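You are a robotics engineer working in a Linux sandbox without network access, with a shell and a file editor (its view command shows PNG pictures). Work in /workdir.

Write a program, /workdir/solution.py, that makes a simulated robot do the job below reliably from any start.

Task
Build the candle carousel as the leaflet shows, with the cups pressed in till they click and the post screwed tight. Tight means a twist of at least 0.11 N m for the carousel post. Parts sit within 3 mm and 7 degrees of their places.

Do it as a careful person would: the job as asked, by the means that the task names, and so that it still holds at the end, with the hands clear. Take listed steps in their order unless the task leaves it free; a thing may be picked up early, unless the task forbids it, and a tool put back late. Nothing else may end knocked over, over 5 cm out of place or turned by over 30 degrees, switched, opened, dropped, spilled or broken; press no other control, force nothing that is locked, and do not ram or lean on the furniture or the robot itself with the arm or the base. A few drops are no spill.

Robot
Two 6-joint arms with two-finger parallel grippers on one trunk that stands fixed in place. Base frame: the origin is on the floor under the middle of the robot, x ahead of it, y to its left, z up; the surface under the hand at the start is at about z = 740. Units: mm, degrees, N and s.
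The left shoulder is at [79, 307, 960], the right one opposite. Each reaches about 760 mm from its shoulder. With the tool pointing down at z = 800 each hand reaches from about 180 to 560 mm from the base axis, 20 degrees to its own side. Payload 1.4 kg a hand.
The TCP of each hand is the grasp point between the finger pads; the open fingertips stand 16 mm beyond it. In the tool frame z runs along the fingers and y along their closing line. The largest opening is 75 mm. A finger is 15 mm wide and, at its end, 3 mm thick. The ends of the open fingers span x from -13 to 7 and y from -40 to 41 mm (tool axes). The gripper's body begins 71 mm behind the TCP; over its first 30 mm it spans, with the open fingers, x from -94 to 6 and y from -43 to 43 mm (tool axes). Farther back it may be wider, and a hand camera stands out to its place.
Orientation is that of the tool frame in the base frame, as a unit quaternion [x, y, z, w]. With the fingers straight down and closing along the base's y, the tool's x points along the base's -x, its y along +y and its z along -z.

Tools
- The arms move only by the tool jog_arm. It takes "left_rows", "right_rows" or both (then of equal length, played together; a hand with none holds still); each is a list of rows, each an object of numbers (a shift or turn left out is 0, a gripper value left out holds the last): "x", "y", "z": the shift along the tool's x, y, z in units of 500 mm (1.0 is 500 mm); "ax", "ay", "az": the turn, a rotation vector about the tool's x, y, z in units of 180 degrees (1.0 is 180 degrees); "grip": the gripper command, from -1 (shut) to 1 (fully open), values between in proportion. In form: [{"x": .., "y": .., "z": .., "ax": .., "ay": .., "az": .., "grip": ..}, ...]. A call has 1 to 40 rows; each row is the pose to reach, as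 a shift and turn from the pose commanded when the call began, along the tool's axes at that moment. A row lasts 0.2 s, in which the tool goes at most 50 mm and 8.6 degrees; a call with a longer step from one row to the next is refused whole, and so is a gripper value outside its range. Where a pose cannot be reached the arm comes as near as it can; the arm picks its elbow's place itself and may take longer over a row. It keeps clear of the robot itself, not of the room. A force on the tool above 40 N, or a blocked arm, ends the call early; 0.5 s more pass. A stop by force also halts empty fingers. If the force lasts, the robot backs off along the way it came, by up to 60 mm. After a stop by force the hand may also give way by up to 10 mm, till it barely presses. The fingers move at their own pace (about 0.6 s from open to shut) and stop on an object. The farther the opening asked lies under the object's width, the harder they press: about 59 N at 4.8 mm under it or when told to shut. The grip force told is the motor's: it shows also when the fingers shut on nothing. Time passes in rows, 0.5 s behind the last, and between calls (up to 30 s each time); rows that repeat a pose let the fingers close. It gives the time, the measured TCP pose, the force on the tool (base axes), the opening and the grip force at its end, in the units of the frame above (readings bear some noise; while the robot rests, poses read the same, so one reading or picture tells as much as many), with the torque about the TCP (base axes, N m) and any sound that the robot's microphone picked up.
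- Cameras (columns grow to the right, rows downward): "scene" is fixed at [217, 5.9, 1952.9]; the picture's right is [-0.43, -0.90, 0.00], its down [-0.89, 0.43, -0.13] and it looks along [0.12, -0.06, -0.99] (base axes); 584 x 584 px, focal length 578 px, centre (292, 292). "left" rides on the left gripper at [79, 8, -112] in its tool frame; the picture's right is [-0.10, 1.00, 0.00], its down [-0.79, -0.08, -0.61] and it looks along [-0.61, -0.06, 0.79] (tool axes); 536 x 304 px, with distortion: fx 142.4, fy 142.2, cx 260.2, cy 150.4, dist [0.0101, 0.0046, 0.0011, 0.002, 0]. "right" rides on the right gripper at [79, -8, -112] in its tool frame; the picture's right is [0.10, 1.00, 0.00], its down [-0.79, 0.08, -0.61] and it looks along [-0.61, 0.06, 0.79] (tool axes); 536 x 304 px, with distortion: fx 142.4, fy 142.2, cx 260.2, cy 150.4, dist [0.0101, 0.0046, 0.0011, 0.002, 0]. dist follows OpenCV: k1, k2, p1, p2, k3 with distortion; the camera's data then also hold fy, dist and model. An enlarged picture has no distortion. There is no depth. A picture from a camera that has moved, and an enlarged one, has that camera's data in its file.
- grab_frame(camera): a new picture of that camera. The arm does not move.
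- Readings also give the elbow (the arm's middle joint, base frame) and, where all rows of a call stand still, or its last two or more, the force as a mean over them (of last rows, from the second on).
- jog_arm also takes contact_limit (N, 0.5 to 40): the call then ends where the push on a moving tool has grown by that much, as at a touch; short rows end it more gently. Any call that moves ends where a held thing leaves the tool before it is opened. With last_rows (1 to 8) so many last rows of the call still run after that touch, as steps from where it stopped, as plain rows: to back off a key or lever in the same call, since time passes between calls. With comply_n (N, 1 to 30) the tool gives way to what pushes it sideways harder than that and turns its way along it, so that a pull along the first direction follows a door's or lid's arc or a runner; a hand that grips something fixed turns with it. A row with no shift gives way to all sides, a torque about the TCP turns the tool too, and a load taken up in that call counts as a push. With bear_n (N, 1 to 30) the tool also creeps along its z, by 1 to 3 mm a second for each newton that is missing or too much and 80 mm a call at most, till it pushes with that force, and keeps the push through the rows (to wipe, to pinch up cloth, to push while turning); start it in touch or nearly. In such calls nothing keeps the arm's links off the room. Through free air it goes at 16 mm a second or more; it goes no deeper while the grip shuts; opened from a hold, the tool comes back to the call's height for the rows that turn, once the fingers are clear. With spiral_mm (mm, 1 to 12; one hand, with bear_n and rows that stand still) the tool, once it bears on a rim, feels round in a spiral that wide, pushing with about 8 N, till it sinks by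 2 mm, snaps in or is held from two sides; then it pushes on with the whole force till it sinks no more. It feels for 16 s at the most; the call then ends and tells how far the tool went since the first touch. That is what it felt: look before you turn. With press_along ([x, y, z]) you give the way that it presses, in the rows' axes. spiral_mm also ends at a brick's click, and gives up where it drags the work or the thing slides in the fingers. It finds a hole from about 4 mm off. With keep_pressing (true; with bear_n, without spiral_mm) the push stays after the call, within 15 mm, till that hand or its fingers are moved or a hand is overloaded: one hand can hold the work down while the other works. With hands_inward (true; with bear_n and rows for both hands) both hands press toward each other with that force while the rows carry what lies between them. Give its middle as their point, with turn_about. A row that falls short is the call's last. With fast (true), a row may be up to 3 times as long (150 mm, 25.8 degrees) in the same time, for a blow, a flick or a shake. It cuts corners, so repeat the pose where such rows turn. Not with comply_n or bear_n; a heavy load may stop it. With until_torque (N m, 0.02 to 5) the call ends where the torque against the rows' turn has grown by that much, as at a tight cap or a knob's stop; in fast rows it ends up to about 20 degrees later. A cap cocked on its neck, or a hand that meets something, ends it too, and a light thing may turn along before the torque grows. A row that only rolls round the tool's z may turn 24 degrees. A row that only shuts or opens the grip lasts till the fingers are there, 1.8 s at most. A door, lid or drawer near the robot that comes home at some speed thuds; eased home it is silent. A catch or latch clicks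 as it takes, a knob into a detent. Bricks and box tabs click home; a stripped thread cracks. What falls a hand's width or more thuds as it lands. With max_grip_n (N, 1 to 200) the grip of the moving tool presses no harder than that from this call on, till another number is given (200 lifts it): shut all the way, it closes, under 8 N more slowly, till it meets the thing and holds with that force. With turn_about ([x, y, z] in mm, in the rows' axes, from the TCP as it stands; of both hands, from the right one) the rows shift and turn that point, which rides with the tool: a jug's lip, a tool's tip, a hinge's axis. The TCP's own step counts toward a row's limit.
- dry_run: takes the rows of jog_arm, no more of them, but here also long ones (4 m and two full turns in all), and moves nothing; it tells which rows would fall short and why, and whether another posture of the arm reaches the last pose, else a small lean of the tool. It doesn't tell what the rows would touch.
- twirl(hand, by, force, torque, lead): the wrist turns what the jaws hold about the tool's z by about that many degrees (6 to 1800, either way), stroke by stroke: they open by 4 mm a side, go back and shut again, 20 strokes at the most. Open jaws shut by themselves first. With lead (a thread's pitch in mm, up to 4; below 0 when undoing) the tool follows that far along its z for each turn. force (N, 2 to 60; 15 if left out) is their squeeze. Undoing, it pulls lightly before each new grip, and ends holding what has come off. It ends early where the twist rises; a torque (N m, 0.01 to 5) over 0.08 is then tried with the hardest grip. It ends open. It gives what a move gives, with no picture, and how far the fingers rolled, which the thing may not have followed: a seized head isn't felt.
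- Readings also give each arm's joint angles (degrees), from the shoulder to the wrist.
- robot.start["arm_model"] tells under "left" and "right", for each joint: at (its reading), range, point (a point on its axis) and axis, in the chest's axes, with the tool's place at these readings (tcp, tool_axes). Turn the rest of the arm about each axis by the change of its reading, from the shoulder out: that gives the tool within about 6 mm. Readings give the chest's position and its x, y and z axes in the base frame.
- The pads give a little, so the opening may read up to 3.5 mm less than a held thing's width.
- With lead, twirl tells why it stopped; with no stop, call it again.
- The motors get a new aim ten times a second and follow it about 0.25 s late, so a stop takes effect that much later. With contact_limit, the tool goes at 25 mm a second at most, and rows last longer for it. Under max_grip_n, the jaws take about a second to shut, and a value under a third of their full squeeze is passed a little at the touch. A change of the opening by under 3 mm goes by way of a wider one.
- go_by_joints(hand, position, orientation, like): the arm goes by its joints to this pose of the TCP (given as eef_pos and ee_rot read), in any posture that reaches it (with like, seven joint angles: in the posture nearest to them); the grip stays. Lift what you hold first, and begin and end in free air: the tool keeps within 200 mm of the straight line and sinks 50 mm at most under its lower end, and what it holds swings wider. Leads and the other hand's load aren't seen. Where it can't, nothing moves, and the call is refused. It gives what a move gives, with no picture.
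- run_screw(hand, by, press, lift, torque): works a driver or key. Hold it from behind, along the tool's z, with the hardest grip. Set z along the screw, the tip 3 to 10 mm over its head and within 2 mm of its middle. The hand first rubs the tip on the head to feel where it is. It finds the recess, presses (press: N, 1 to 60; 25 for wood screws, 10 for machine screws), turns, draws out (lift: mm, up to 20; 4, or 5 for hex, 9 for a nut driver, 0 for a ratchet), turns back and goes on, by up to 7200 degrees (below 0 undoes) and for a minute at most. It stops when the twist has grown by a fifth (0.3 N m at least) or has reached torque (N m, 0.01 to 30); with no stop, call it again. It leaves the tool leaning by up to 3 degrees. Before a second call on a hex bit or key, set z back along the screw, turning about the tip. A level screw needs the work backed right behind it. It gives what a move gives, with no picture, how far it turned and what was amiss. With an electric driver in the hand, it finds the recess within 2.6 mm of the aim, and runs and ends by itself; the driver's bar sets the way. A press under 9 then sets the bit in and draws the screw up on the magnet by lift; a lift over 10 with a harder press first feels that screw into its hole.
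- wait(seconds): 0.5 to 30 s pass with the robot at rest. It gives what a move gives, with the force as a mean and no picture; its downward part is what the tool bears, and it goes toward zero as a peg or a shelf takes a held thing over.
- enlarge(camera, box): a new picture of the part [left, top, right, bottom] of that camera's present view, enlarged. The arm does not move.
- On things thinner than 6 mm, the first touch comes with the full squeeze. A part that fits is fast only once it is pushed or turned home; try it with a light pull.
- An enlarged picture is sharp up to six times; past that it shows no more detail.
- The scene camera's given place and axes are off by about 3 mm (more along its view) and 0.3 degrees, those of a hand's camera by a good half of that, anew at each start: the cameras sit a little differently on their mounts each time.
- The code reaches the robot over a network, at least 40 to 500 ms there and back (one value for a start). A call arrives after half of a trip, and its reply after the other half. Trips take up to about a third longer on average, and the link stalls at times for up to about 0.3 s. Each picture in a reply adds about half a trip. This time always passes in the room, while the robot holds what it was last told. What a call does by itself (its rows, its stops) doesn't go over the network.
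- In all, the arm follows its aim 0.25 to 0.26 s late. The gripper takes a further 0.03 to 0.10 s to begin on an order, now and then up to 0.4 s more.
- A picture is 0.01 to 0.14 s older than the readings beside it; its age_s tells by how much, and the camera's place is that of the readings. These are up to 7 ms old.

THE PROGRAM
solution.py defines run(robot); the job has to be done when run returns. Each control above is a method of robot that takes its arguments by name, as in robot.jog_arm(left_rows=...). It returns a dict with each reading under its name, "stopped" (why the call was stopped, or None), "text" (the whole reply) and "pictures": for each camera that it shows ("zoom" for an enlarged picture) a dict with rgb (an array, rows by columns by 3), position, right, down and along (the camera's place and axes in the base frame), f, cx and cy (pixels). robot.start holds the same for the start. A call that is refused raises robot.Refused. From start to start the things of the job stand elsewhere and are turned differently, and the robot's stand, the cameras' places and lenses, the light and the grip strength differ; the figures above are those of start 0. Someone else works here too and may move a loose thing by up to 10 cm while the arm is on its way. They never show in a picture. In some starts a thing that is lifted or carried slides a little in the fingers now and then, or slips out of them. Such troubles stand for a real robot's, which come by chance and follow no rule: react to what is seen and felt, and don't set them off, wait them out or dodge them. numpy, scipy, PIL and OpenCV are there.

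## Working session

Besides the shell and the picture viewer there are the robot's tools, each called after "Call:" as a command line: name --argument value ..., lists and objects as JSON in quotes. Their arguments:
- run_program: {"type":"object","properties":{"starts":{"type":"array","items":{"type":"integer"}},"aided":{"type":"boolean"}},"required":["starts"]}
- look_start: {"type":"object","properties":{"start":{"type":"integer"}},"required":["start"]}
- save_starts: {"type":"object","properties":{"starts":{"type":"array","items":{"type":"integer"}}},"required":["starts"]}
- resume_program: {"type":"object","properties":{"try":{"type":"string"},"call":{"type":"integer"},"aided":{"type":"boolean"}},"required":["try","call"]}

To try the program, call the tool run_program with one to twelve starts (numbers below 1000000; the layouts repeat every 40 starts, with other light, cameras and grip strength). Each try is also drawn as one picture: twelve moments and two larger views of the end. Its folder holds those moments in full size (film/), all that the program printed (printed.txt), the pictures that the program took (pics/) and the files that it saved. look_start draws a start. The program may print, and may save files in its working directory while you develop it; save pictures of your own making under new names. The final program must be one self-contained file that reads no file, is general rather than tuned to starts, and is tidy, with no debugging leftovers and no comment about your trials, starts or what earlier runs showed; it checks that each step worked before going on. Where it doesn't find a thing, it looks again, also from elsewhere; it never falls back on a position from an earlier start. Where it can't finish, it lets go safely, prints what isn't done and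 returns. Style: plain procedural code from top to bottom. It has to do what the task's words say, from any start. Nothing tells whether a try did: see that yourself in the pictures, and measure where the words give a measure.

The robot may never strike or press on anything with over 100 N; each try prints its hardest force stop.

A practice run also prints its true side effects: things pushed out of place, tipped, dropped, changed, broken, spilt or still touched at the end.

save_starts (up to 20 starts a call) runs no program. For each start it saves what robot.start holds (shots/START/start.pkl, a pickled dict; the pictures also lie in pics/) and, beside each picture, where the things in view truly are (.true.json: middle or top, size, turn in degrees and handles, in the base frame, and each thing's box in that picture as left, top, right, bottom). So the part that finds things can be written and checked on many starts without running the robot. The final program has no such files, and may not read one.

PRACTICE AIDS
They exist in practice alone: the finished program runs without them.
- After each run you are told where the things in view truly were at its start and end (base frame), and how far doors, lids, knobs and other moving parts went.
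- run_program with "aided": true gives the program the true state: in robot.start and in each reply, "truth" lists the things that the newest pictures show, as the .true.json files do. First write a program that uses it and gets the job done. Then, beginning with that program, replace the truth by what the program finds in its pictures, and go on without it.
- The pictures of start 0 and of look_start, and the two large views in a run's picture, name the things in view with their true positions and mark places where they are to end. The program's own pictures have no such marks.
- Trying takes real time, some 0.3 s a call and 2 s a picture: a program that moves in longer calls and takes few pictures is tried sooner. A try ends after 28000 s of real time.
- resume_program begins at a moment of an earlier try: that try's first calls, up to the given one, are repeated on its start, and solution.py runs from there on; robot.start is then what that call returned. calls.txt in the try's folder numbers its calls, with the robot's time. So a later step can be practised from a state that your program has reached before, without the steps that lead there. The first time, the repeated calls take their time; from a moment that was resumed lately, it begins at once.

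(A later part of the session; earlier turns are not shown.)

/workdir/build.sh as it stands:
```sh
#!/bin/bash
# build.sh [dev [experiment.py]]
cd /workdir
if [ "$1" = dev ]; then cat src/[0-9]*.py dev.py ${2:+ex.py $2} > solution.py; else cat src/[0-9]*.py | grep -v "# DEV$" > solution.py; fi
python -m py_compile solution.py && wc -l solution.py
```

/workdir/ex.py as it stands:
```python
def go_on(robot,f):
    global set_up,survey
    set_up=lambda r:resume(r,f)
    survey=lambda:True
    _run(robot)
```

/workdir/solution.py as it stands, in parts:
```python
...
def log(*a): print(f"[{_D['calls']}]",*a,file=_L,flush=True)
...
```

Call:
run_program --starts '[33,34,35,36,37]'

```text
start 33: the program ran to its end; ended at 559 s after 239 calls; force stops 0; side effects: none; picture: runs/055_start33/film.png
truly, at the start (base frame, mm): carousel base middle [447.0, -1.0, 756.0], turned -88.0 degrees; small red candle middle [392.0, 359.0, 788.0], turned -74.0 degrees; small red candle middle [403.0, 320.0, 788.0], turned -74.0 degrees; small red candle middle [414.0, 282.0, 788.0], turned -74.0 degrees; small red candle middle [425.0, 243.0, 788.0], turned -74.0 degrees; rotor hub middle [287.0, -238.0, 762.0], turned 18.0 degrees; rotor vane middle [596.0, -192.0, 750.0], turned -158.0 degrees; rotor vane middle [613.0, -16.0, 750.0], turned -30.0 degrees; rotor vane middle [578.0, -305.0, 750.0], turned -156.0 degrees; rotor vane middle [552.0, -507.0, 750.0], turned -113.0 degrees; rotor vane middle [470.0, -401.0, 770.0], turned -8.0 degrees; rotor vane middle [388.0, -387.0, 750.0], turned 37.0 degrees; candle cup middle [655.0, 407.0, 754.0], turned 91.0 degrees; candle cup middle [286.0, 314.0, 754.0], turned 56.0 degrees; candle cup middle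 [264.0, 59.0, 754.0], turned 133.0 degrees; candle cup middle [316.0, 158.0, 754.0], turned -179.0 degrees
truly, at the end (base frame, mm): carousel base middle [317.0, -54.0, 756.0], turned -102.0 degrees; small red candle middle [392.0, 359.0, 788.0], turned -74.0 degrees; small red candle middle [403.0, 320.0, 788.0], turned -74.0 degrees; small red candle middle [414.0, 282.0, 788.0], turned -74.0 degrees; small red candle middle [425.0, 243.0, 788.0], turned -74.0 degrees; rotor hub middle [287.0, -238.0, 762.0], turned 18.0 degrees; rotor vane middle [596.0, -192.0, 750.0], turned -158.0 degrees; rotor vane middle [613.0, -16.0, 750.0], turned -30.0 degrees; rotor vane middle [578.0, -305.0, 750.0], turned -156.0 degrees; rotor vane middle [552.0, -507.0, 750.0], turned -113.0 degrees; rotor vane middle [470.0, -401.0, 770.0], turned -8.0 degrees; rotor vane middle [388.0, -387.0, 750.0], turned 37.0 degrees; candle cup middle [655.0, 407.0, 754.0], turned 91.0 degrees; candle cup middle [286.0, 314.0, 754.0], turned 56.0 degrees; candle cup middle [264.0, 59.0, 754.0], turned 133.0 degrees; candle cup middle [316.0, 158.0, 754.0], turned -179.0 degrees

start 34: the program ran to its end; ended at 583 s after 268 calls; force stops 0; side effects: none; picture: runs/055_start34/film.png
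truly, at the start (base frame, mm): carousel base middle [360.0, 40.0, 756.0], turned -90.0 degrees; small red candle middle [406.0, 359.0, 788.0], turned -75.0 degrees; small red candle middle [416.0, 320.0, 788.0], turned -75.0 degrees; small red candle middle [426.0, 282.0, 788.0], turned -75.0 degrees; small red candle middle [436.0, 243.0, 788.0], turned -75.0 degrees; rotor hub middle [267.0, -180.0, 762.0], turned 28.0 degrees; rotor vane middle [496.0, -321.0, 750.0], turned -92.0 degrees; rotor vane middle [205.0, 67.0, 750.0], turned 150.0 degrees; rotor vane middle [497.0, -58.0, 750.0], turned 93.0 degrees; rotor vane middle [471.0, -197.0, 750.0], turned -127.0 degrees; rotor vane middle [291.0, -293.0, 750.0], turned 32.0 degrees; rotor vane middle [473.0, -430.0, 750.0], turned -111.0 degrees; candle cup middle [225.0, 210.0, 754.0], turned -131.0 degrees; candle cup middle [292.0, 422.0, 754.0], turned 121.0 degrees; candle cup middle [331.0, 231.0, 754.0], turned 179.0 degrees; candle cup middle [394.0, 509.0, 754.0], turned 29.0 degrees
truly, at the end (base frame, mm): carousel base middle [361.0, 40.0, 756.0], turned -89.0 degrees; small red candle middle [406.0, 359.0, 788.0], turned -76.0 degrees; small red candle middle [416.0, 320.0, 788.0], turned -76.0 degrees; small red candle middle [426.0, 282.0, 788.0], turned -76.0 degrees; small red candle middle [436.0, 243.0, 788.0], turned -76.0 degrees; rotor hub middle [267.0, -180.0, 762.0], turned 28.0 degrees; rotor vane middle [496.0, -321.0, 750.0], turned -92.0 degrees; rotor vane middle [309.0, -481.0, 750.0], turned 40.0 degrees; rotor vane middle [497.0, -58.0, 750.0], turned 93.0 degrees; rotor vane middle [471.0, -197.0, 750.0], turned -127.0 degrees; rotor vane middle [291.0, -293.0, 750.0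], turned 32.0 degrees; rotor vane middle [473.0, -430.0, 750.0], turned -111.0 degrees; candle cup middle [225.0, 210.0, 754.0], turned -131.0 degrees; candle cup middle [292.0, 422.0, 754.0], turned 121.0 degrees; candle cup middle [331.0, 231.0, 754.0], turned 179.0 degrees; candle cup middle [394.0, 509.0, 754.0], turned 29.0 degrees

start 35: the program ran to its end; ended at 534 s after 260 calls; force stops 0; side effects: none; picture: runs/055_start35/film.png
truly, at the start (base frame, mm): carousel base middle [450.0, -86.0, 756.0], turned 51.0 degrees; small red candle middle [481.0, 265.0, 788.0], turned -93.0 degrees; small red candle middle [479.0, 225.0, 788.0], turned -93.0 degrees; small red candle middle [476.0, 186.0, 788.0], turned -93.0 degrees; small red candle middle [474.0, 146.0, 788.0], turned -93.0 degrees; rotor hub middle [309.0, -316.0, 762.0], turned -91.0 degrees; rotor vane middle [536.0, -445.0, 750.0], turned 63.0 degrees; rotor vane middle [260.0, -185.0, 750.0], turned 38.0 degrees; rotor vane middle [477.0, -278.0, 750.0], turned 51.0 degrees; rotor vane middle [320.0, -453.0, 750.0], turned 11.0 degrees; rotor vane middle [549.0, -298.0, 750.0], turned -109.0 degrees; rotor vane middle [526.0, -567.0, 750.0], turned 22.0 degrees; candle cup middle [563.0, 224.0, 754.0], turned 87.0 degrees; candle cup middle [397.0, 383.0, 754.0], turned -75.0 degrees; candle cup middle [382.0, 106.0, 754.0], turned 111.0 degrees; candle cup middle [329.0, 172.0, 754.0], turned -55.0 degrees
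truly, at the end (base frame, mm): carousel base middle [302.0, 0.0, 756.0], turned 67.0 degrees; small red candle middle [476.0, 186.0, 788.0], turned -93.0 degrees; small red candle middle [474.0, 146.0, 788.0], turned -93.0 degrees; rotor hub middle [309.0, -316.0, 762.0], turned -91.0 degrees; rotor vane middle [536.0, -445.0, 750.0], turned 63.0 degrees; rotor vane middle [260.0, -185.0, 750.0], turned 38.0 degrees; rotor vane middle [477.0, -278.0, 750.0], turned 51.0 degrees; rotor vane middle [320.0, -453.0, 750.0], turned 11.0 degrees; rotor vane middle [549.0, -298.0, 750.0], turned -109.0 degrees; rotor vane middle [526.0, -567.0, 750.0], turned 22.0 degrees; candle cup middle [563.0, 224.0, 754.0], turned 87.0 degrees; candle cup middle [397.0, 383.0, 754.0], turned -75.0 degrees; candle cup middle [382.0, 106.0, 754.0], turned 111.0 degrees; candle cup middle [329.0, 172.0, 754.0], turned -55.0 degrees; carousel post middle [302.0, 0.0, 859.0], turned -112.0 degrees; vane rack middle [420.0, -400.0, 753.0], turned -90.0 degrees

start 36: the program ran to its end; ended at 707 s after 302 calls; force stops 0; side effects: none; picture: runs/055_start36/film.png
truly, at the start (base frame, mm): carousel base middle [494.0, -56.0, 756.0], turned -87.0 degrees; small red candle middle [558.0, 271.0, 788.0], turned -116.0 degrees; small red candle middle [541.0, 235.0, 788.0], turned -116.0 degrees; small red candle middle [524.0, 199.0, 788.0], turned -116.0 degrees; small red candle middle [507.0, 162.0, 788.0], turned -116.0 degrees; rotor hub middle [374.0, -464.0, 762.0], turned -98.0 degrees; rotor vane middle [392.0, -247.0, 750.0], turned -74.0 degrees; rotor vane middle [607.0, -440.0, 750.0], turned 71.0 degrees; rotor vane middle [525.0, -471.0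, 762.0], turned 113.0 degrees; rotor vane middle [641.0, -245.0, 750.0], turned -5.0 degrees; rotor vane middle [656.0, -85.0, 750.0], turned 52.0 degrees; rotor vane middle [402.0, -327.0, 750.0], turned -33.0 degrees; candle cup middle [466.0, 396.0, 754.0], turned -130.0 degrees; candle cup middle [305.0, 363.0, 754.0], turned 162.0 degrees; candle cup middle [669.0, 70.0, 754.0], turned -85.0 degrees; candle cup middle [390.0, 271.0, 754.0], turned -30.0 degrees
truly, at the end (base frame, mm): carousel base middle [381.0, -3.0, 756.0], turned 154.0 degrees; small red candle middle [558.0, 271.0, 788.0], turned -116.0 degrees; small red candle middle [541.0, 235.0, 788.0], turned -116.0 degrees; small red candle middle [524.0, 199.0, 788.0], turned -116.0 degrees; small red candle middle [507.0, 162.0, 788.0], turned -116.0 degrees; rotor hub middle [374.0, -464.0, 762.0], turned -98.0 degrees; rotor vane middle [392.0, -247.0, 750.0], turned -74.0 degrees; rotor vane middle [607.0, -440.0, 750.0], turned 71.0 degrees; rotor vane middle [525.0, -471.0, 762.0], turned 113.0 degrees; rotor vane middle [641.0, -245.0, 750.0], turned -5.0 degrees; rotor vane middle [656.0, -85.0, 750.0], turned 52.0 degrees; rotor vane middle [402.0, -327.0, 750.0], turned -33.0 degrees; candle cup middle [466.0, 396.0, 754.0], turned -130.0 degrees; candle cup middle [305.0, 363.0, 754.0], turned 162.0 degrees; candle cup middle [669.0, 70.0, 754.0], turned -85.0 degrees; candle cup middle [390.0, 271.0, 754.0], turned -30.0 degrees

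start 37: the program ran to its end; ended at 574 s after 255 calls; force stops 0; side effects: none; picture: runs/055_start37/film.png
truly, at the start (base frame, mm): carousel base middle [361.0, 52.0, 756.0], turned -85.0 degrees; small red candle middle [443.0, 402.0, 788.0], turned -74.0 degrees; small red candle middle [453.0, 363.0, 788.0], turned -74.0 degrees; small red candle middle [464.0, 325.0, 788.0], turned -74.0 degrees; small red candle middle [475.0, 286.0, 788.0], turned -74.0 degrees; rotor hub middle [351.0, -130.0, 762.0], turned -48.0 degrees; rotor vane middle [476.0, -260.0, 763.0], turned 178.0 degrees; rotor vane middle [613.0, 13.0, 750.0], turned -67.0 degrees; rotor vane middle [601.0, -137.0, 750.0], turned -33.0 degrees; rotor vane middle [500.0, -469.0, 750.0], turned -82.0 degrees; rotor vane middle [326.0, -255.0, 750.0], turned -27.0 degrees; rotor vane middle [386.0, -410.0, 750.0], turned 162.0 degrees; candle cup middle [577.0, 521.0, 754.0], turned -23.0 degrees; candle cup middle [361.0, 415.0, 754.0], turned 30.0 degrees; candle cup middle [338.0, 188.0, 754.0], turned -161.0 degrees; candle cup middle [354.0, 501.0, 754.0], turned 132.0 degrees
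truly, at the end (base frame, mm): carousel base middle [358.0, 57.0, 756.0], turned -84.0 degrees; small red candle middle [443.0, 402.0, 788.0], turned -74.0 degrees; small red candle middle [453.0, 363.0, 788.0], turned -74.0 degrees; small red candle middle [475.0, 286.0, 788.0], turned -74.0 degrees; rotor hub middle [351.0, -130.0, 762.0], turned -48.0 degrees; rotor vane middle [476.0, -260.0, 763.0], turned 178.0 degrees; rotor vane middle [613.0, 13.0, 750.0], turned -67.0 degrees; rotor vane middle [601.0, -137.0, 750.0], turned -33.0 degrees; rotor vane middle [500.0, -469.0, 750.0], turned -82.0 degrees; rotor vane middle [326.0, -255.0, 750.0], turned -27.0 degrees; rotor vane middle [386.0, -410.0, 750.0], turned 162.0 degrees; candle cup middle [577.0, 521.0, 754.0], turned -23.0 degrees; candle cup middle [361.0, 415.0, 754.0], turned 30.0 degrees; candle cup middle [338.0, 188.0, 754.0], turned -161.0 degrees; candle cup middle [354.0, 501.0, 754.0], turned 132.0 degrees; carousel post middle [358.0, 57.0, 859.0], turned -99.0 degrees
Mishap: something lies under the base.
```

```bash
cd /workdir; for s in 33 34 35 36 37; do echo == $s; sed -n '/CHECKPOINT survey/,$p' runs/055_start$s/dev.txt | grep -E "CASE|forced|rim|load|TROUBLE|recognise base|carry|BUILD|stroke |pushed|STOP|Trace|Error|END" | cut -c1-200; done
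```

```text
== 33
[75] carry left [448.44  -0.45] [320. -60.] 169.99999999999997
[87] load base q 0.95 first 0.95 change [ 0.   0.1  0.3 -0.1 -0.2  0.1] w 6.7
[89] load base q 0.96 first 0.96 change [ 0.   0.   0.1  0.1 -0.2  0. ] w 6.7
[92] load base q 0.96 first 0.96 change [ 0.1 -0.  -0.1  0.3 -1.1 -0.1] w 6.7
[92] rim 2.8068464286393464
[98] recognise base pic 98 [318. -58. 756.] q 0.83 (array([317.5, -55.9, 756.7]), array([-57.,   1.,  -1.])) t330
[113] load post q 0.97 first 0.97 change [-0.6  0.1 -0.3  0.4 -0.2  0.8] w 18.7
[115] load post q 0.94 first 0.94 change [ 0.1  0.  -0.1  0.1 -0.  -0.2] w 18.7
[120] load post q 0.95 first 0.95 change [ 0.   0.  -0.  -0.  -0.  -0.1] w 18.7
[126] pushed post 3.0 gap -0.2 height -0.4 clicks False [0.9, 1.7, 3.6]
[146] stroke  lag 0.2 slip 0.6 height 4.0
[157] stroke  lag 0.3 slip 0.0 height 3.5
[169] stroke  lag 0.2 slip -0.3 height 3.0
[182] stroke  lag 0.2 slip 0.1 height 2.7
[193] stroke  lag 0.4 slip 0.1 height 2.2
[205] stroke  lag -0.2 slip -0.0 height 1.5
[218] stroke  lag 0.5 slip -0.2 height 1.3
[225] STOP jog_arm stopped in row 6 (right hand): the torque grew by the amount asked; the commanded pose is now the measured one
[228] stroke stopped lag 0.6 slip 0.7 height 0.7
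[234] STOP jog_arm stopped in row 6 (right hand): the torque grew by the amount asked; the commanded pose is now the measured one
[237] stroke stopped lag 1.5 slip 0.4 height 0.7
[238] BUILD True
[239] END real 782 s cpu 78 s rss 251
== 34
[82] load vane q 0.97 first 0.97 change [-0.3  0.  -0.1 -0.7 -3.3 -0.4] w 14.9
[84] load vane q 0.99 first 0.99 change [-0.1 -0.   0.2 -0.2 -0.2 -0. ] w 14.9
[106] load post q 0.90 first 0.90 change [ 0.5  0.1 -1.7 -0.  -2.4 -0.5] w 18.9
[108] load post q 0.90 first 0.90 change [ 0.4 -0.1 -0.1 -0.1 -0.3 -0.3] w 18.9
[115] load post q 0.88 first 0.88 change [ 0.   0.1 -0.4 -0.1  0.  -0.3] w 18.9
[126] pushed post 3.0 gap 2.9 height 0.8 clicks False [0.0, 1.3, 0.9]
[144] stroke  lag 0.4 slip 0.0 height 3.6
[157] stroke  lag 0.4 slip -0.1 height 3.3
[169] stroke  lag 0.4 slip -0.2 height 2.7
[180] stroke  lag 0.2 slip 0.1 height 2.2
[192] stroke  lag 0.3 slip 0.1 height 2.3
[203] stroke  lag 0.1 slip -0.1 height 1.8
[214] stroke  lag -0.1 slip 0.3 height 1.4
[225] stroke  lag 0.4 slip -0.1 height 1.2
[237] stroke  lag 0.6 slip -0.0 height 0.5
[248] stroke  lag 0.3 slip -0.0 height 0.7
[254] STOP jog_arm stopped in row 16 (left hand): the torque grew by the amount asked; the commanded pose is now the measured one
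[257] stroke stopped lag 0.6 slip 0.7 height 0.3
[263] STOP jog_arm stopped in row 3 (left hand): the torque grew by the amount asked; the commanded pose is now the measured one
[266] stroke stopped lag 0.8 slip 0.9 height 1.2
[267] BUILD True
[268] END real 872 s cpu 74 s rss 250
== 35
[74] carry right [452.1  -85.96] [300.   0.] 180.0
[84] load base q 0.86 first 0.86 change [-0.2 -0.1 -0.2  0.1 -0.1 -0.7] w 6.8
[86] load base q 0.83 first 0.83 change [-0.1  0.1  0.1  0.   0.2  0.1] w 6.8
[90] load base q 0.83 first 0.83 change [ 0.1 -0.  -0.2 -0.5 -0.3  0. ] w 6.8
[90] rim 3.3458859835093335
[95] recognise base pic 95 [300.   1. 756.] q 0.78 (array([302. ,   3.5, 759.1]), array([112.,  -1.,   1.])) t292
[110] load post q 0.89 first 0.89 change [-11.3   0.2  27.3  -0.   -0.4   0.3] w 5.0
[112] load post q 0.94 first 0.94 change [-0.3 -0.1  0.5 -0.2  0.   0.1] w 5.0
[117] load post q 0.95 first 0.95 change [-0.  -0.   0.2  0.  -0.  -0.2] w 5.0
[129] pushed post 3.0 gap 7.2 height 6.8 clicks False [-0.5, -0.4, 1.3]
[132] pushed post 4.199999999999999 gap 6.0 height 1.2 clicks False [-4.4, 3.0, -0.3]
[152] stroke  lag 0.2 slip -0.1 height 3.5
[165] stroke  lag 0.4 slip -0.2 height 3.6
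[178] stroke  lag 0.6 slip 0.0 height 2.7
[190] stroke  lag 0.4 slip -0.2 height 2.1
[202] stroke  lag 0.1 slip 0.2 height 2.3
[214] stroke  lag 0.3 slip -0.0 height 1.8
[227] stroke  lag 0.4 slip -0.3 height 1.2
[238] stroke  lag 0.2 slip -0.0 height 1.0
[245] STOP jog_arm stopped in row 31 (left hand): the torque grew by the amount asked; the commanded pose is now the measured one
[248] stroke stopped lag 0.4 slip 0.5 height 0.3
[255] STOP jog_arm stopped in row 9 (left hand): the torque grew by the amount asked; the commanded pose is now the measured one
[258] stroke stopped lag 2.1 slip 0.7 height 0.6
[259] BUILD True
[260] END real 802 s cpu 67 s rss 251
== 36
[90] recognise base pic 90 [495. -56. 756.] q 0.86 (array([494.8, -55.7, 756.9]), array([48., -0.,  0.])) t338
[99] forced goal 35.942377054892944 [342.56 391.96 760.72] cup [299.25 366.96 751.85]
[109] load base q 0.90 first 0.90 change [ 0.3 -0.  -0.4  0.3  0.4  0.1] w 6.9
[117] recognise base pic 117 [340. 389. 758.] q 0.85 (array([348.6, 392.3, 772. ]), array([-12.,  10.,  -8.])) t427
[117] carry left [349.32 392.67] [380.  -0.] 180.0
[128] load base q 0.92 first 0.92 change [-0.3 -0.1  0.1  0.  -0.3  0.3] w 6.9
[130] load base q 0.95 first 0.95 change [ 0.  0. -0. -0.  0. -0.] w 6.9
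[133] load base q 0.94 first 0.94 change [ 0.1  0.  -0.2  0.2  0.  -0. ] w 6.9
[133] rim 0.7458197268815638
[138] recognise base pic 138 [379.  -0. 756.] q 0.84 (array([378.6,  -3.4, 756.4]), array([-73.,   0.,  -1.])) t495
[152] load post q 0.98 first 0.98 change [-1.3  0.1 -1.1 -0.3 -1.3 -0.2] w 19.0
[154] load post q 0.95 first 0.95 change [-0.5 -0.1  0.7 -0.1  0.2 -0.3] w 19.0
[161] load post q 0.93 first 0.93 change [-0.1  0.   0.2 -0.1  0.  -0.5] w 19.0
[168] pushed post 3.0 gap 5.4 height 3.8 clicks False [-0.2, -0.7, -0.8]
[171] pushed post 4.199999999999999 gap 3.5 height -1.5 clicks False [-1.5, -0.3, 2.0]
[191] stroke  lag 0.3 slip -0.0 height 4.1
[202] stroke  lag 0.3 slip -0.4 height 3.3
[213] stroke  lag 0.5 slip -0.1 height 3.0
[226] stroke  lag 0.2 slip 0.1 height 2.3
[237] stroke  lag 0.2 slip -0.2 height 2.4
[248] stroke  lag 0.5 slip 0.1 height 2.1
[259] stroke  lag 0.6 slip -0.1 height 1.4
[270] stroke  lag 0.4 slip 0.1 height 1.0
[281] stroke  lag 0.1 slip -0.0 height 0.8
[288] STOP jog_arm stopped in row 3 (left hand): the torque grew by the amount asked; the commanded pose is now the measured one
[291] stroke stopped lag 0.4 slip 0.4 height 0.1
[297] STOP jog_arm stopped in row 3 (left hand): the torque grew by the amount asked; the commanded pose is now the measured one
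[300] stroke stopped lag 1.2 slip 1.4 height 0.3
[301] BUILD True
[302] END real 1037 s cpu 102 s rss 348
== 37
[69] recognise base pic 69 [362.  53. 756.] q 0.77 (array([360.5,  53.2, 756.8]), array([50.,  0., -0.])) t259
[79] forced goal 17.823526921545383 [417.57 544.57 760.05] cup [350.02 505.57 754.24]
[91] load base q 0.86 first 0.86 change [-2.   0.2 -2.2  0.2 -0.2 -0.4] w 7.0
[94] load base q 0.82 first 0.82 change [ 0.  -0.1  0.1 -0.2  0.3  0.1] w 7.0
[99] load base q 0.84 first 0.84 change [-0.3  0.   1.  -0.2 11.1 -0.3] w 7.0
[99] TROUBLE something lies under the base 
[105] load base q 0.89 first 0.89 change [-0.   0.1 -0.   0.1 -0.1 -0. ] w 7.2
[109] load base q 0.87 first 0.87 change [-0.  -0.1  0.   0.  -1.3  0. ] w 7.0
[109] rim 0.600180863290575
[114] recognise base pic 114 [357.  57. 756.] q 0.78 (array([355.7,  58.6, 756.7]), array([50.,  0.,  0.])) t425
[126] load post q 0.95 first 0.95 change [ 1.   0.1 -0.2  0.2 -1.2 -0.4] w 19.0
[128] load post q 0.88 first 0.88 change [-0.1 -0.   0.2 -0.  -0.  -0.2] w 18.9
[133] load post q 0.92 first 0.92 change [ 0.1  0.  -0.2 -0.1  0.  -0.3] w 18.9
[137] pushed post 3.0 gap 2.0 height 0.9 clicks False [-1.4, 2.6, 1.7]
[157] stroke  lag 0.4 slip 0.0 height 3.9
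[169] stroke  lag 0.4 slip -0.0 height 3.9
[180] stroke  lag 0.3 slip -0.1 height 3.3
[191] stroke  lag 0.0 slip -0.0 height 2.5
[202] stroke  lag 0.0 slip 0.1 height 2.1
[213] stroke  lag 0.2 slip 0.1 height 2.0
[224] stroke  lag 0.1 slip -0.2 height 1.3
[235] stroke  lag 0.6 slip 0.0 height 0.4
[241] STOP jog_arm stopped in row 15 (left hand): the torque grew by the amount asked; the commanded pose is now the measured one
[244] stroke stopped lag 0.5 slip 0.3 height 0.8
[250] STOP jog_arm stopped in row 8 (left hand): the torque grew by the amount asked; the commanded pose is now the measured one
[253] stroke stopped lag 1.7 slip 0.4 height 0.9
[254] BUILD True
[255] END real 885 s cpu 93 s rss 251
```

```bash
cd /workdir; ./build.sh; python /tmp/lint.py; awk 'length>120' solution.py | wc -l; grep -c "DEV\|log(" solution.py; rm -rf old/src_final; cp -r src old/src_final; cp solution.py old/solution_final.py
```

```text
2387 solution.py
unused top ['run']
dups set()
0
2
```

Call:
run_program --starts '[70,71,72,73,74,75,76,77,78,79]'

```text
start 70: the program ran to its end; ended at 1763 s after 915 calls; force stops 0; side effects: none; picture: runs/056_start70/film.png
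truly, at the start (base frame, mm): carousel base middle [369.0, -16.0, 756.0], turned 13.0 degrees; small red candle middle [401.0, 340.0, 788.0], turned -89.0 degrees; small red candle middle [402.0, 300.0, 788.0], turned -89.0 degrees; small red candle middle [402.0, 260.0, 788.0], turned -89.0 degrees; small red candle middle [403.0, 220.0, 788.0], turned -89.0 degrees; rotor hub middle [272.0, -210.0, 762.0], turned 92.0 degrees; rotor vane middle [459.0, -202.0, 770.0], turned 0.0 degrees; rotor vane middle [505.0, -447.0, 750.0], turned -179.0 degrees; rotor vane middle [460.0, -302.0, 770.0], turned 1.0 degrees; rotor vane middle [374.0, -210.0, 750.0], turned -105.0 degrees; rotor vane middle [342.0, -454.0, 750.0], turned 76.0 degrees; rotor vane middle [418.0, -543.0, 750.0], turned 77.0 degrees; candle cup middle [454.0, 436.0, 754.0], turned -122.0 degrees; candle cup middle [259.0, 318.0, 754.0], turned 5.0 degrees; candle cup middle [490.0, 320.0, 754.0], turned 170.0 degrees; candle cup middle [561.0, 191.0, 754.0], turned -69.0 degrees
truly, at the end (base frame, mm): carousel base middle [372.0, -14.0, 756.0], turned 15.0 degrees; small red candle middle [426.0, -45.0, 807.0], turned -75.0 degrees; small red candle middle [317.0, 17.0, 807.0], turned 120.0 degrees; small red candle middle [340.0, -68.0, 807.0], turned 120.0 degrees; small red candle middle [402.0, 40.0, 807.0], turned -75.0 degrees; rotor hub middle [372.0, -14.0, 946.0], turned -68.0 degrees; rotor vane middle [308.0, -6.0, 945.0], turned 172.0 degrees; rotor vane middle [436.0, -24.0, 945.0], turned -8.0 degrees; rotor vane middle [347.0, 45.0, 945.0], turned 112.0 degrees; rotor vane middle [332.0, -66.0, 945.0], turned -128.0 degrees; rotor vane middle [411.0, 37.0, 945.0], turned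 52.0 degrees; rotor vane middle [396.0, -74.0, 945.0], turned -68.0 degrees; candle cup middle [425.0, -45.0, 768.0], turned 164.0 degrees; candle cup middle [341.0, -68.0, 768.0], turned -123.0 degrees; candle cup middle [318.0, 17.0, 768.0], turned 21.0 degrees; candle cup middle [402.0, 40.0, 768.0], turned 50.0 degrees
The carousel is built.

start 71: the program ran to its end; ended at 1744 s after 983 calls; force stops 0; side effects: none; picture: runs/056_start71/film.png
truly, at the start (base frame, mm): carousel base middle [460.0, -3.0, 756.0], turned -96.0 degrees; small red candle middle [454.0, 328.0, 788.0], turned -91.0 degrees; small red candle middle [453.0, 288.0, 788.0], turned -91.0 degrees; small red candle middle [452.0, 248.0, 788.0], turned -91.0 degrees; small red candle middle [452.0, 208.0, 788.0], turned -91.0 degrees; rotor hub middle [292.0, -102.0, 762.0], turned 74.0 degrees; rotor vane middle [337.0, -383.0, 750.0], turned -116.0 degrees; rotor vane middle [307.0, -276.0, 750.0], turned -18.0 degrees; rotor vane middle [392.0, -519.0, 750.0], turned -96.0 degrees; rotor vane middle [536.0, -266.0, 750.0], turned 74.0 degrees; rotor vane middle [528.0, -401.0, 750.0], turned 122.0 degrees; rotor vane middle [507.0, -514.0, 750.0], turned -137.0 degrees; candle cup middle [231.0, 207.0, 754.0], turned -12.0 degrees; candle cup middle [561.0, 174.0, 754.0], turned 141.0 degrees; candle cup middle [367.0, 462.0, 754.0], turned 125.0 degrees; candle cup middle [221.0, 34.0, 754.0], turned -48.0 degrees
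truly, at the end (base frame, mm): carousel base middle [297.0, 52.0, 756.0], turned -79.0 degrees; small red candle middle [246.0, 88.0, 807.0], turned -80.0 degrees; small red candle middle [348.0, 18.0, 807.0], turned -153.0 degrees; small red candle middle [263.0, 1.0, 807.0], turned -139.0 degrees; rotor hub middle [297.0, 52.0, 946.0], turned -69.0 degrees; rotor vane middle [338.0, 103.0, 945.0], turned 51.0 degrees; rotor vane middle [233.0, 62.0, 944.0], turned 171.0 degrees; rotor vane middle [321.0, -8.0, 945.0], turned -69.0 degrees; rotor vane middle [274.0, 113.0, 945.0], turned 111.0 degrees; rotor vane middle [361.0, 43.0, 945.0], turned -9.0 degrees; rotor vane middle [257.0, 1.0, 945.0], turned -127.0 degrees; candle cup middle [332.0, 104.0, 768.0], turned 100.0 degrees; candle cup middle [246.0, 87.0, 768.0], turned -26.0 degrees; candle cup middle [349.0, 18.0, 768.0], turned -89.0 degrees; candle cup middle [262.0, 1.0, 768.0], turned -154.0 degrees; carousel post middle [297.0, 52.0, 859.0], turned -109.0 degrees
The carousel is built.

start 72: the program ran to its end; ended at 1785 s after 1017 calls; force stops 0; side effects: none; picture: runs/056_start72/film.png
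truly, at the start (base frame, mm): carousel base middle [520.0, -123.0, 756.0], turned 88.0 degrees; small red candle middle [520.0, 288.0, 788.0], turned -90.0 degrees; small red candle middle [519.0, 248.0, 788.0], turned -90.0 degrees; small red candle middle [519.0, 208.0, 788.0], turned -90.0 degrees; small red candle middle [519.0, 168.0, 788.0], turned -90.0 degrees; rotor hub middle [322.0, -301.0, 762.0], turned 67.0 degrees; rotor vane middle [373.0, -422.0, 750.0], turned 134.0 degrees; rotor vane middle [573.0, -531.0, 750.0], turned -164.0 degrees; rotor vane middle [591.0, -380.0, 750.0], turned 71.0 degrees; rotor vane middle [303.0, -196.0, 750.0], turned 128.0 degrees; rotor vane middle [501.0, -630.0, 750.0], turned -128.0 degrees; rotor vane middle [594.0, -299.0, 750.0], turned 137.0 degrees; candle cup middle [705.0, 218.0, 754.0], turned 22.0 degrees; candle cup middle [372.0, 234.0, 754.0], turned 52.0 degrees; candle cup middle [329.0, -102.0, 754.0], turned 72.0 degrees; candle cup middle [380.0, 67.0, 754.0], turned -89.0 degrees
truly, at the end (base frame, mm): carousel base middle [317.0, -7.0, 756.0], turned 117.0 degrees; small red candle middle [258.0, 12.0, 807.0], turned 118.0 degrees; small red candle middle [298.0, -66.0, 807.0], turned -77.0 degrees; small red candle middle [336.0, 53.0, 807.0], turned 13.0 degrees; small red candle middle [376.0, -26.0, 807.0], turned -122.0 degrees; rotor hub middle [317.0, -7.0, 946.0], turned -80.0 degrees; rotor vane middle [306.0, 57.0, 945.0], turned 100.0 degrees; rotor vane middle [377.0, -30.0, 945.0], turned -20.0 degrees; rotor vane middle [367.0, 34.0, 945.0], turned 40.0 degrees; rotor vane middle [267.0, -48.0, 945.0], turned -140.0 degrees; rotor vane middle [328.0, -71.0, 945.0],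 turned -80.0 degrees; rotor vane middle [256.0, 15.0, 945.0], turned 160.0 degrees; candle cup middle [336.0, 52.0, 768.0], turned -35.0 degrees; candle cup middle [298.0, -66.0, 768.0], turned -10.0 degrees; candle cup middle [258.0, 12.0, 768.0], turned 131.0 degrees; candle cup middle [376.0, -26.0, 768.0], turned -107.0 degrees
The carousel is built.

start 73: the program ran to its end; ended at 2161 s after 1108 calls; force stops 1, the hardest at 40 N; side effects: none; picture: runs/056_start73/film.png
truly, at the start (base frame, mm): carousel base middle [447.0, -1.0, 756.0], turned -88.0 degrees; small red candle middle [392.0, 359.0, 788.0], turned -74.0 degrees; small red candle middle [403.0, 320.0, 788.0], turned -74.0 degrees; small red candle middle [414.0, 282.0, 788.0], turned -74.0 degrees; small red candle middle [425.0, 243.0, 788.0], turned -74.0 degrees; rotor hub middle [287.0, -238.0, 762.0], turned 18.0 degrees; rotor vane middle [596.0, -192.0, 750.0], turned -158.0 degrees; rotor vane middle [613.0, -16.0, 750.0], turned -30.0 degrees; rotor vane middle [578.0, -304.0, 750.0], turned -155.0 degrees; rotor vane middle [552.0, -506.0, 750.0], turned -113.0 degrees; rotor vane middle [470.0, -401.0, 770.0], turned -7.0 degrees; rotor vane middle [388.0, -387.0, 750.0], turned 37.0 degrees; candle cup middle [655.0, 407.0, 754.0], turned 91.0 degrees; candle cup middle [286.0, 314.0, 754.0], turned 56.0 degrees; candle cup middle [264.0, 59.0, 754.0], turned 133.0 degrees; candle cup middle [316.0, 158.0, 754.0], turned -179.0 degrees
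truly, at the end (base frame, mm): carousel base middle [321.0, -61.0, 756.0], turned -72.0 degrees; small red candle middle [377.0, -89.0, 807.0], turned -73.0 degrees; small red candle middle [266.0, -33.0, 807.0], turned 123.0 degrees; small red candle middle [293.0, -116.0, 807.0], turned 138.0 degrees; small red candle middle [349.0, -6.0, 807.0], turned -57.0 degrees; rotor hub middle [321.0, -61.0, 946.0], turned 149.0 degrees; rotor vane middle [323.0, 4.0, 945.0], turned 89.0 degrees; rotor vane middle [266.0, -28.0, 945.0], turned 149.0 degrees; rotor vane middle [376.0, -95.0, 945.0], turned -31.0 degrees; rotor vane middle [265.0, -93.0, 945.0], turned -149.0 degrees; rotor vane middle [320.0, -126.0, 945.0], turned -91.0 degrees; rotor vane middle [378.0, -30.0, 945.0], turned 29.0 degrees; candle cup middle [293.0, -116.0, 768.0], turned -75.0 degrees; candle cup middle [376.0, -89.0, 768.0], turned 107.0 degrees; candle cup middle [349.0, -6.0, 768.0], turned -148.0 degrees; carousel post middle [321.0, -61.0, 859.0], turned -102.0 degrees
Mishap: the left arm was stopped: stopped in row 12 (left hand): the force on the tool passed its limit at 40 N (the readings are from after the stop); the commanded pose is now the measured one.
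The carousel is built.

start 74: the program ran to its end; ended at 1684 s after 1014 calls; force stops 0; side effects: none; picture: runs/056_start74/film.png
truly, at the start (base frame, mm): carousel base middle [360.0, 40.0, 756.0], turned -90.0 degrees; small red candle middle [406.0, 359.0, 788.0], turned -75.0 degrees; small red candle middle [416.0, 321.0, 788.0], turned -75.0 degrees; small red candle middle [426.0, 282.0, 788.0], turned -75.0 degrees; small red candle middle [436.0, 243.0, 788.0], turned -75.0 degrees; rotor hub middle [267.0, -180.0, 762.0], turned 28.0 degrees; rotor vane middle [496.0, -321.0, 750.0], turned -92.0 degrees; rotor vane middle [205.0, 67.0, 750.0], turned 150.0 degrees; rotor vane middle [497.0, -58.0, 750.0], turned 93.0 degrees; rotor vane middle [471.0, -197.0, 750.0], turned -127.0 degrees; rotor vane middle [291.0, -293.0, 750.0], turned 32.0 degrees; rotor vane middle [473.0, -430.0, 750.0], turned -111.0 degrees; candle cup middle [225.0, 210.0, 754.0], turned -131.0 degrees; candle cup middle [292.0, 422.0, 754.0], turned 121.0 degrees; candle cup middle [331.0, 231.0, 754.0], turned 179.0 degrees; candle cup middle [394.0, 509.0, 754.0], turned 29.0 degrees
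truly, at the end (base frame, mm): carousel base middle [297.0, 25.0, 756.0], turned -88.0 degrees; small red candle middle [252.0, 68.0, 807.0], turned 16.0 degrees; small red candle middle [343.0, -17.0, 807.0], turned -180.0 degrees; small red candle middle [340.0, 70.0, 807.0], turned -90.0 degrees; small red candle middle [255.0, -20.0, 807.0], turned -149.0 degrees; rotor hub middle [298.0, 25.0, 946.0], turned -145.0 degrees; rotor vane middle [356.0, -2.0, 945.0], turned -24.0 degrees; rotor vane middle [245.0, -13.0, 945.0], turned -145.0 degrees; rotor vane middle [239.0, 51.0, 945.0], turned 156.0 degrees; rotor vane middle [291.0, 89.0, 945.0], turned 95.0 degrees; rotor vane middle [350.0, 62.0, 945.0], turned 35.0 degrees; rotor vane middle [304.0, -40.0, 945.0], turned -85.0 degrees; candle cup middle [255.0, -20.0, 768.0], turned -176.0 degrees; candle cup middle [343.0, -18.0, 768.0], turned 20.0 degrees; candle cup middle [340.0, 70.0, 768.0], turned -163.0 degrees; candle cup middle [252.0, 67.0, 768.0], turned 15.0 degrees
The carousel is built.

start 75: the program ran to its end; ended at 1720 s after 901 calls; force stops 0; side effects: none; picture: runs/056_start75/film.png
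truly, at the start (base frame, mm): carousel base middle [450.0, -86.0, 756.0], turned 51.0 degrees; small red candle middle [481.0, 265.0, 788.0], turned -93.0 degrees; small red candle middle [479.0, 225.0, 788.0], turned -93.0 degrees; small red candle middle [476.0, 186.0, 788.0], turned -93.0 degrees; small red candle middle [474.0, 146.0, 788.0], turned -93.0 degrees; rotor hub middle [309.0, -316.0, 762.0], turned -91.0 degrees; rotor vane middle [536.0, -445.0, 750.0], turned 63.0 degrees; rotor vane middle [260.0, -185.0, 750.0], turned 38.0 degrees; rotor vane middle [477.0, -278.0, 750.0], turned 51.0 degrees; rotor vane middle [320.0, -453.0, 750.0], turned 11.0 degrees; rotor vane middle [549.0, -298.0, 750.0], turned -109.0 degrees; rotor vane middle [526.0, -567.0, 750.0], turned 22.0 degrees; candle cup middle [563.0, 224.0, 754.0], turned 87.0 degrees; candle cup middle [397.0, 383.0, 754.0], turned -75.0 degrees; candle cup middle [382.0, 106.0, 754.0], turned 111.0 degrees; candle cup middle [329.0, 172.0, 754.0], turned -55.0 degrees
truly, at the end (base frame, mm): carousel base middle [299.0, -4.0, 756.0], turned 66.0 degrees; small red candle middle [241.0, -26.0, 807.0], turned 125.0 degrees; small red candle middle [276.0, 54.0, 807.0], turned -38.0 degrees; small red candle middle [321.0, -62.0, 807.0], turned -99.0 degrees; small red candle middle [356.0, 18.0, 807.0], turned -114.0 degrees; rotor hub middle [299.0, -4.0, 946.0], turned 54.0 degrees; rotor vane middle [363.0, -12.0, 945.0], turned -6.0 degrees; rotor vane middle [261.0, -57.0, 945.0], turned -126.0 degrees; rotor vane middle [235.0, 3.0, 945.0], turned 174.0 degrees; rotor vane middle [337.0, 48.0, 945.0], turned 54.0 degrees; rotor vane middle [273.0, 55.0, 945.0], turned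 114.0 degrees; rotor vane middle [325.0, -64.0, 945.0], turned -67.0 degrees; candle cup middle [241.0, -27.0, 768.0], turned -87.0 degrees; candle cup middle [276.0, 54.0, 768.0], turned -37.0 degrees; candle cup middle [357.0, 18.0, 768.0], turned 103.0 degrees; candle cup middle [321.0, -62.0, 768.0], turned -52.0 degrees
The carousel is built.

start 76: the program ran to its end; ended at 1939 s after 1058 calls; force stops 0; side effects: none; picture: runs/056_start76/film.png
truly, at the start (base frame, mm): carousel base middle [494.0, -56.0, 756.0], turned -87.0 degrees; small red candle middle [558.0, 271.0, 788.0], turned -116.0 degrees; small red candle middle [541.0, 235.0, 788.0], turned -116.0 degrees; small red candle middle [524.0, 199.0, 788.0], turned -116.0 degrees; small red candle middle [507.0, 162.0, 788.0], turned -116.0 degrees; rotor hub middle [374.0, -464.0, 762.0], turned -98.0 degrees; rotor vane middle [392.0, -247.0, 750.0], turned -74.0 degrees; rotor vane middle [607.0, -440.0, 750.0], turned 71.0 degrees; rotor vane middle [525.0, -471.0, 762.0], turned 113.0 degrees; rotor vane middle [641.0, -245.0, 750.0], turned -5.0 degrees; rotor vane middle [656.0, -85.0, 750.0], turned 52.0 degrees; rotor vane middle [402.0, -327.0, 750.0], turned -33.0 degrees; candle cup middle [466.0, 396.0, 754.0], turned -130.0 degrees; candle cup middle [305.0, 363.0, 754.0], turned 162.0 degrees; candle cup middle [669.0, 70.0, 754.0], turned -85.0 degrees; candle cup middle [390.0, 271.0, 754.0], turned -30.0 degrees
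truly, at the end (base frame, mm): carousel base middle [375.0, -64.0, 756.0], turned 156.0 degrees; small red candle middle [397.0, -121.0, 807.0], turned 8.0 degrees; small red candle middle [352.0, -6.0, 807.0], turned 38.0 degrees; small red candle middle [317.0, -86.0, 807.0], turned -126.0 degrees; small red candle middle [432.0, -41.0, 807.0], turned -114.0 degrees; rotor hub middle [375.0, -64.0, 946.0], turned 75.0 degrees; rotor vane middle [358.0, -126.0, 944.0], turned -105.0 degrees; rotor vane middle [421.0, -109.0, 945.0], turned -44.0 degrees; rotor vane middle [437.0, -47.0, 945.0], turned 15.0 degrees; rotor vane middle [392.0, -1.0, 945.0], turned 75.0 degrees; rotor vane middle [329.0, -18.0, 945.0], turned 135.0 degrees; rotor vane middle [312.0, -81.0, 945.0], turned -165.0 degrees; candle cup middle [397.0, -121.0, 768.0], turned -167.0 degrees; candle cup middle [433.0, -41.0, 768.0], turned 109.0 degrees; candle cup middle [352.0, -6.0, 768.0], turned -108.0 degrees; candle cup middle [317.0, -86.0, 768.0], turned -126.0 degrees
The carousel is built.

start 77: the program ran to its end; ended at 1590 s after 916 calls; force stops 0; side effects: none; picture: runs/056_start77/film.png
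truly, at the start (base frame, mm): carousel base middle [361.0, 52.0, 756.0], turned -85.0 degrees; small red candle middle [443.0, 402.0, 788.0], turned -74.0 degrees; small red candle middle [453.0, 363.0, 788.0], turned -74.0 degrees; small red candle middle [464.0, 325.0, 788.0], turned -74.0 degrees; small red candle middle [475.0, 286.0, 788.0], turned -74.0 degrees; rotor hub middle [351.0, -130.0, 762.0], turned -48.0 degrees; rotor vane middle [476.0, -260.0, 763.0], turned 178.0 degrees; rotor vane middle [613.0, 13.0, 750.0], turned -67.0 degrees; rotor vane middle [601.0, -137.0, 750.0], turned -33.0 degrees; rotor vane middle [500.0, -469.0, 750.0], turned -82.0 degrees; rotor vane middle [326.0, -255.0, 750.0], turned -27.0 degrees; rotor vane middle [386.0, -410.0, 750.0], turned 162.0 degrees; candle cup middle [577.0, 521.0, 754.0], turned -23.0 degrees; candle cup middle [361.0, 415.0, 754.0], turned 30.0 degrees; candle cup middle [338.0, 188.0, 754.0], turned -161.0 degrees; candle cup middle [354.0, 501.0, 754.0], turned 132.0 degrees
truly, at the end (base frame, mm): carousel base middle [315.0, 41.0, 756.0], turned -84.0 degrees; small red candle middle [268.0, 80.0, 807.0], turned 95.0 degrees; small red candle middle [363.0, 2.0, 807.0], turned 173.0 degrees; small red candle middle [276.0, -7.0, 807.0], turned -143.0 degrees; rotor hub middle [315.0, 41.0, 946.0], turned -41.0 degrees; rotor vane middle [364.0, -1.0, 945.0], turned -41.0 degrees; rotor vane middle [266.0, 83.0, 945.0], turned 139.0 degrees; rotor vane middle [376.0, 62.0, 945.0], turned 19.0 degrees; rotor vane middle [255.0, 19.0, 945.0], turned -159.0 degrees; rotor vane middle [327.0, 104.0, 945.0], turned 79.0 degrees; rotor vane middle [303.0, -23.0, 945.0], turned -101.0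 degrees; candle cup middle [268.0, 80.0, 768.0], turned -54.0 degrees; candle cup middle [355.0, 89.0, 768.0], turned -24.0 degrees; candle cup middle [276.0, -7.0, 768.0], turned 158.0 degrees; candle cup middle [363.0, 2.0, 768.0], turned 35.0 degrees; carousel post middle [315.0, 41.0, 859.0], turned -101.0 degrees
The carousel is built.

start 78: the program ran to its end; ended at 1532 s after 937 calls; force stops 0; side effects: none; picture: runs/056_start78/film.png
truly, at the start (base frame, mm): carousel base middle [461.0, 25.0, 756.0], turned -2.0 degrees; small red candle middle [497.0, 338.0, 788.0], turned -105.0 degrees; small red candle middle [486.0, 300.0, 788.0], turned -105.0 degrees; small red candle middle [476.0, 261.0, 788.0], turned -105.0 degrees; small red candle middle [466.0, 222.0, 788.0], turned -105.0 degrees; rotor hub middle [299.0, -281.0, 762.0], turned 16.0 degrees; rotor vane middle [337.0, -125.0, 750.0], turned 95.0 degrees; rotor vane middle [524.0, -167.0, 750.0], turned 0.0 degrees; rotor vane middle [539.0, -526.0, 750.0], turned -112.0 degrees; rotor vane middle [518.0, -327.0, 750.0], turned 1.0 degrees; rotor vane middle [416.0, -557.0, 750.0], turned 117.0 degrees; rotor vane middle [328.0, -509.0, 750.0], turned -146.0 degrees; candle cup middle [267.0, 85.0, 754.0], turned 157.0 degrees; candle cup middle [355.0, 236.0, 754.0], turned 118.0 degrees; candle cup middle [286.0, -3.0, 754.0], turned 72.0 degrees; candle cup middle [217.0, 229.0, 754.0], turned -136.0 degrees
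truly, at the end (base frame, mm): carousel base middle [300.0, 54.0, 756.0], turned 15.0 degrees; small red candle middle [353.0, 23.0, 807.0], turned -166.0 degrees; small red candle middle [269.0, 1.0, 807.0], turned -150.0 degrees; rotor hub middle [300.0, 54.0, 946.0], turned -116.0 degrees; rotor vane middle [272.0, -4.0, 944.0], turned -116.0 degrees; rotor vane middle [235.0, 49.0, 945.0], turned -176.0 degrees; rotor vane middle [336.0, 0.0, 944.0], turned -56.0 degrees; rotor vane middle [264.0, 108.0, 945.0], turned 124.0 degrees; rotor vane middle [364.0, 58.0, 945.0], turned 4.0 degrees; rotor vane middle [328.0, 112.0, 945.0], turned 64.0 degrees; candle cup middle [246.0, 85.0, 768.0], turned -110.0 degrees; candle cup middle [331.0, 107.0, 768.0], turned 161.0 degrees; candle cup middle [268.0, 1.0, 768.0], turned 72.0 degrees; candle cup middle [353.0, 23.0, 768.0], turned 121.0 degrees; carousel post middle [300.0, 54.0, 859.0], turned -106.0 degrees; vane rack middle [420.0, -350.0, 753.0], turned -90.0 degrees
The carousel is built.

start 79: the program ran to its end; ended at 1458 s after 649 calls; force stops 0; side effects: carousel vane is still touched; picture: runs/056_start79/film.png
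truly, at the start (base frame, mm): carousel base middle [440.0, -24.0, 756.0], turned -81.0 degrees; small red candle middle [524.0, 308.0, 788.0], turned -73.0 degrees; small red candle middle [536.0, 270.0, 788.0], turned -73.0 degrees; small red candle middle [547.0, 232.0, 788.0], turned -73.0 degrees; small red candle middle [559.0, 193.0, 788.0], turned -73.0 degrees; rotor hub middle [307.0, -273.0, 762.0], turned -87.0 degrees; rotor vane middle [603.0, -200.0, 750.0], turned -20.0 degrees; rotor vane middle [615.0, -43.0, 750.0], turned -95.0 degrees; rotor vane middle [600.0, -360.0, 750.0], turned 88.0 degrees; rotor vane middle [571.0, -446.0, 750.0], turned -25.0 degrees; rotor vane middle [450.0, -536.0, 753.0], turned -8.0 degrees; rotor vane middle [379.0, -381.0, 750.0], turned -29.0 degrees; candle cup middle [294.0, 157.0, 754.0], turned -44.0 degrees; candle cup middle [329.0, 250.0, 754.0], turned -59.0 degrees; candle cup middle [390.0, 136.0, 754.0], turned 67.0 degrees; candle cup middle [369.0, 328.0, 754.0], turned -91.0 degrees
truly, at the end (base frame, mm): carousel base middle [326.0, -1.0, 756.0], turned -126.0 degrees; small red candle middle [316.0, 60.0, 807.0], turned 24.0 degrees; small red candle middle [335.0, -62.0, 807.0], turned -112.0 degrees; small red candle middle [387.0, 9.0, 807.0], turned -82.0 degrees; small red candle middle [264.0, -11.0, 807.0], turned -51.0 degrees; rotor hub middle [326.0, -1.0, 946.0], turned -68.0 degrees; rotor vane middle [603.0, -200.0, 750.0], turned -20.0 degrees; rotor vane middle [375.0, 408.0, 792.0], turned -67.0 degrees; rotor vane middle [600.0, -360.0, 750.0], turned 88.0 degrees; rotor vane middle [571.0, -446.0, 750.0], turned -25.0 degrees; rotor vane middle [450.0, -536.0, 753.0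], turned -8.0 degrees; rotor vane middle [379.0, -381.0, 750.0], turned -29.0 degrees; candle cup middle [335.0, -62.0, 768.0], turned -49.0 degrees; candle cup middle [264.0, -11.0, 768.0], turned -156.0 degrees; candle cup middle [387.0, 8.0, 768.0], turned 60.0 degrees; candle cup middle [316.0, 60.0, 768.0], turned -54.0 degrees
Mishap: no way was found to put the vane anywhere.
Mishap: no way was found to put the vane anywhere.
Mishap: no way was found to put the vane anywhere.
Mishap: no way was found to put the vane anywhere.
Mishap: no way was found to put the vane anywhere.
Mishap: no way was found to put the vane anywhere.
Mishap: no way was found to put the vane anywhere.
Mishap: no way was found to put the vane anywhere.
Mishap: no way was found to put the vane anywhere.
Mishap: no way was found to put the vane anywhere.
Mishap: no way was found to put the vane anywhere.
Mishap: no way was found to put the vane anywhere.
Mishap: no way was found to put the vane anywhere.
Mishap: no way was found to put the vane anywhere.
Mishap: no way was found to put the vane anywhere.
Not built in: 6 x vane.
```

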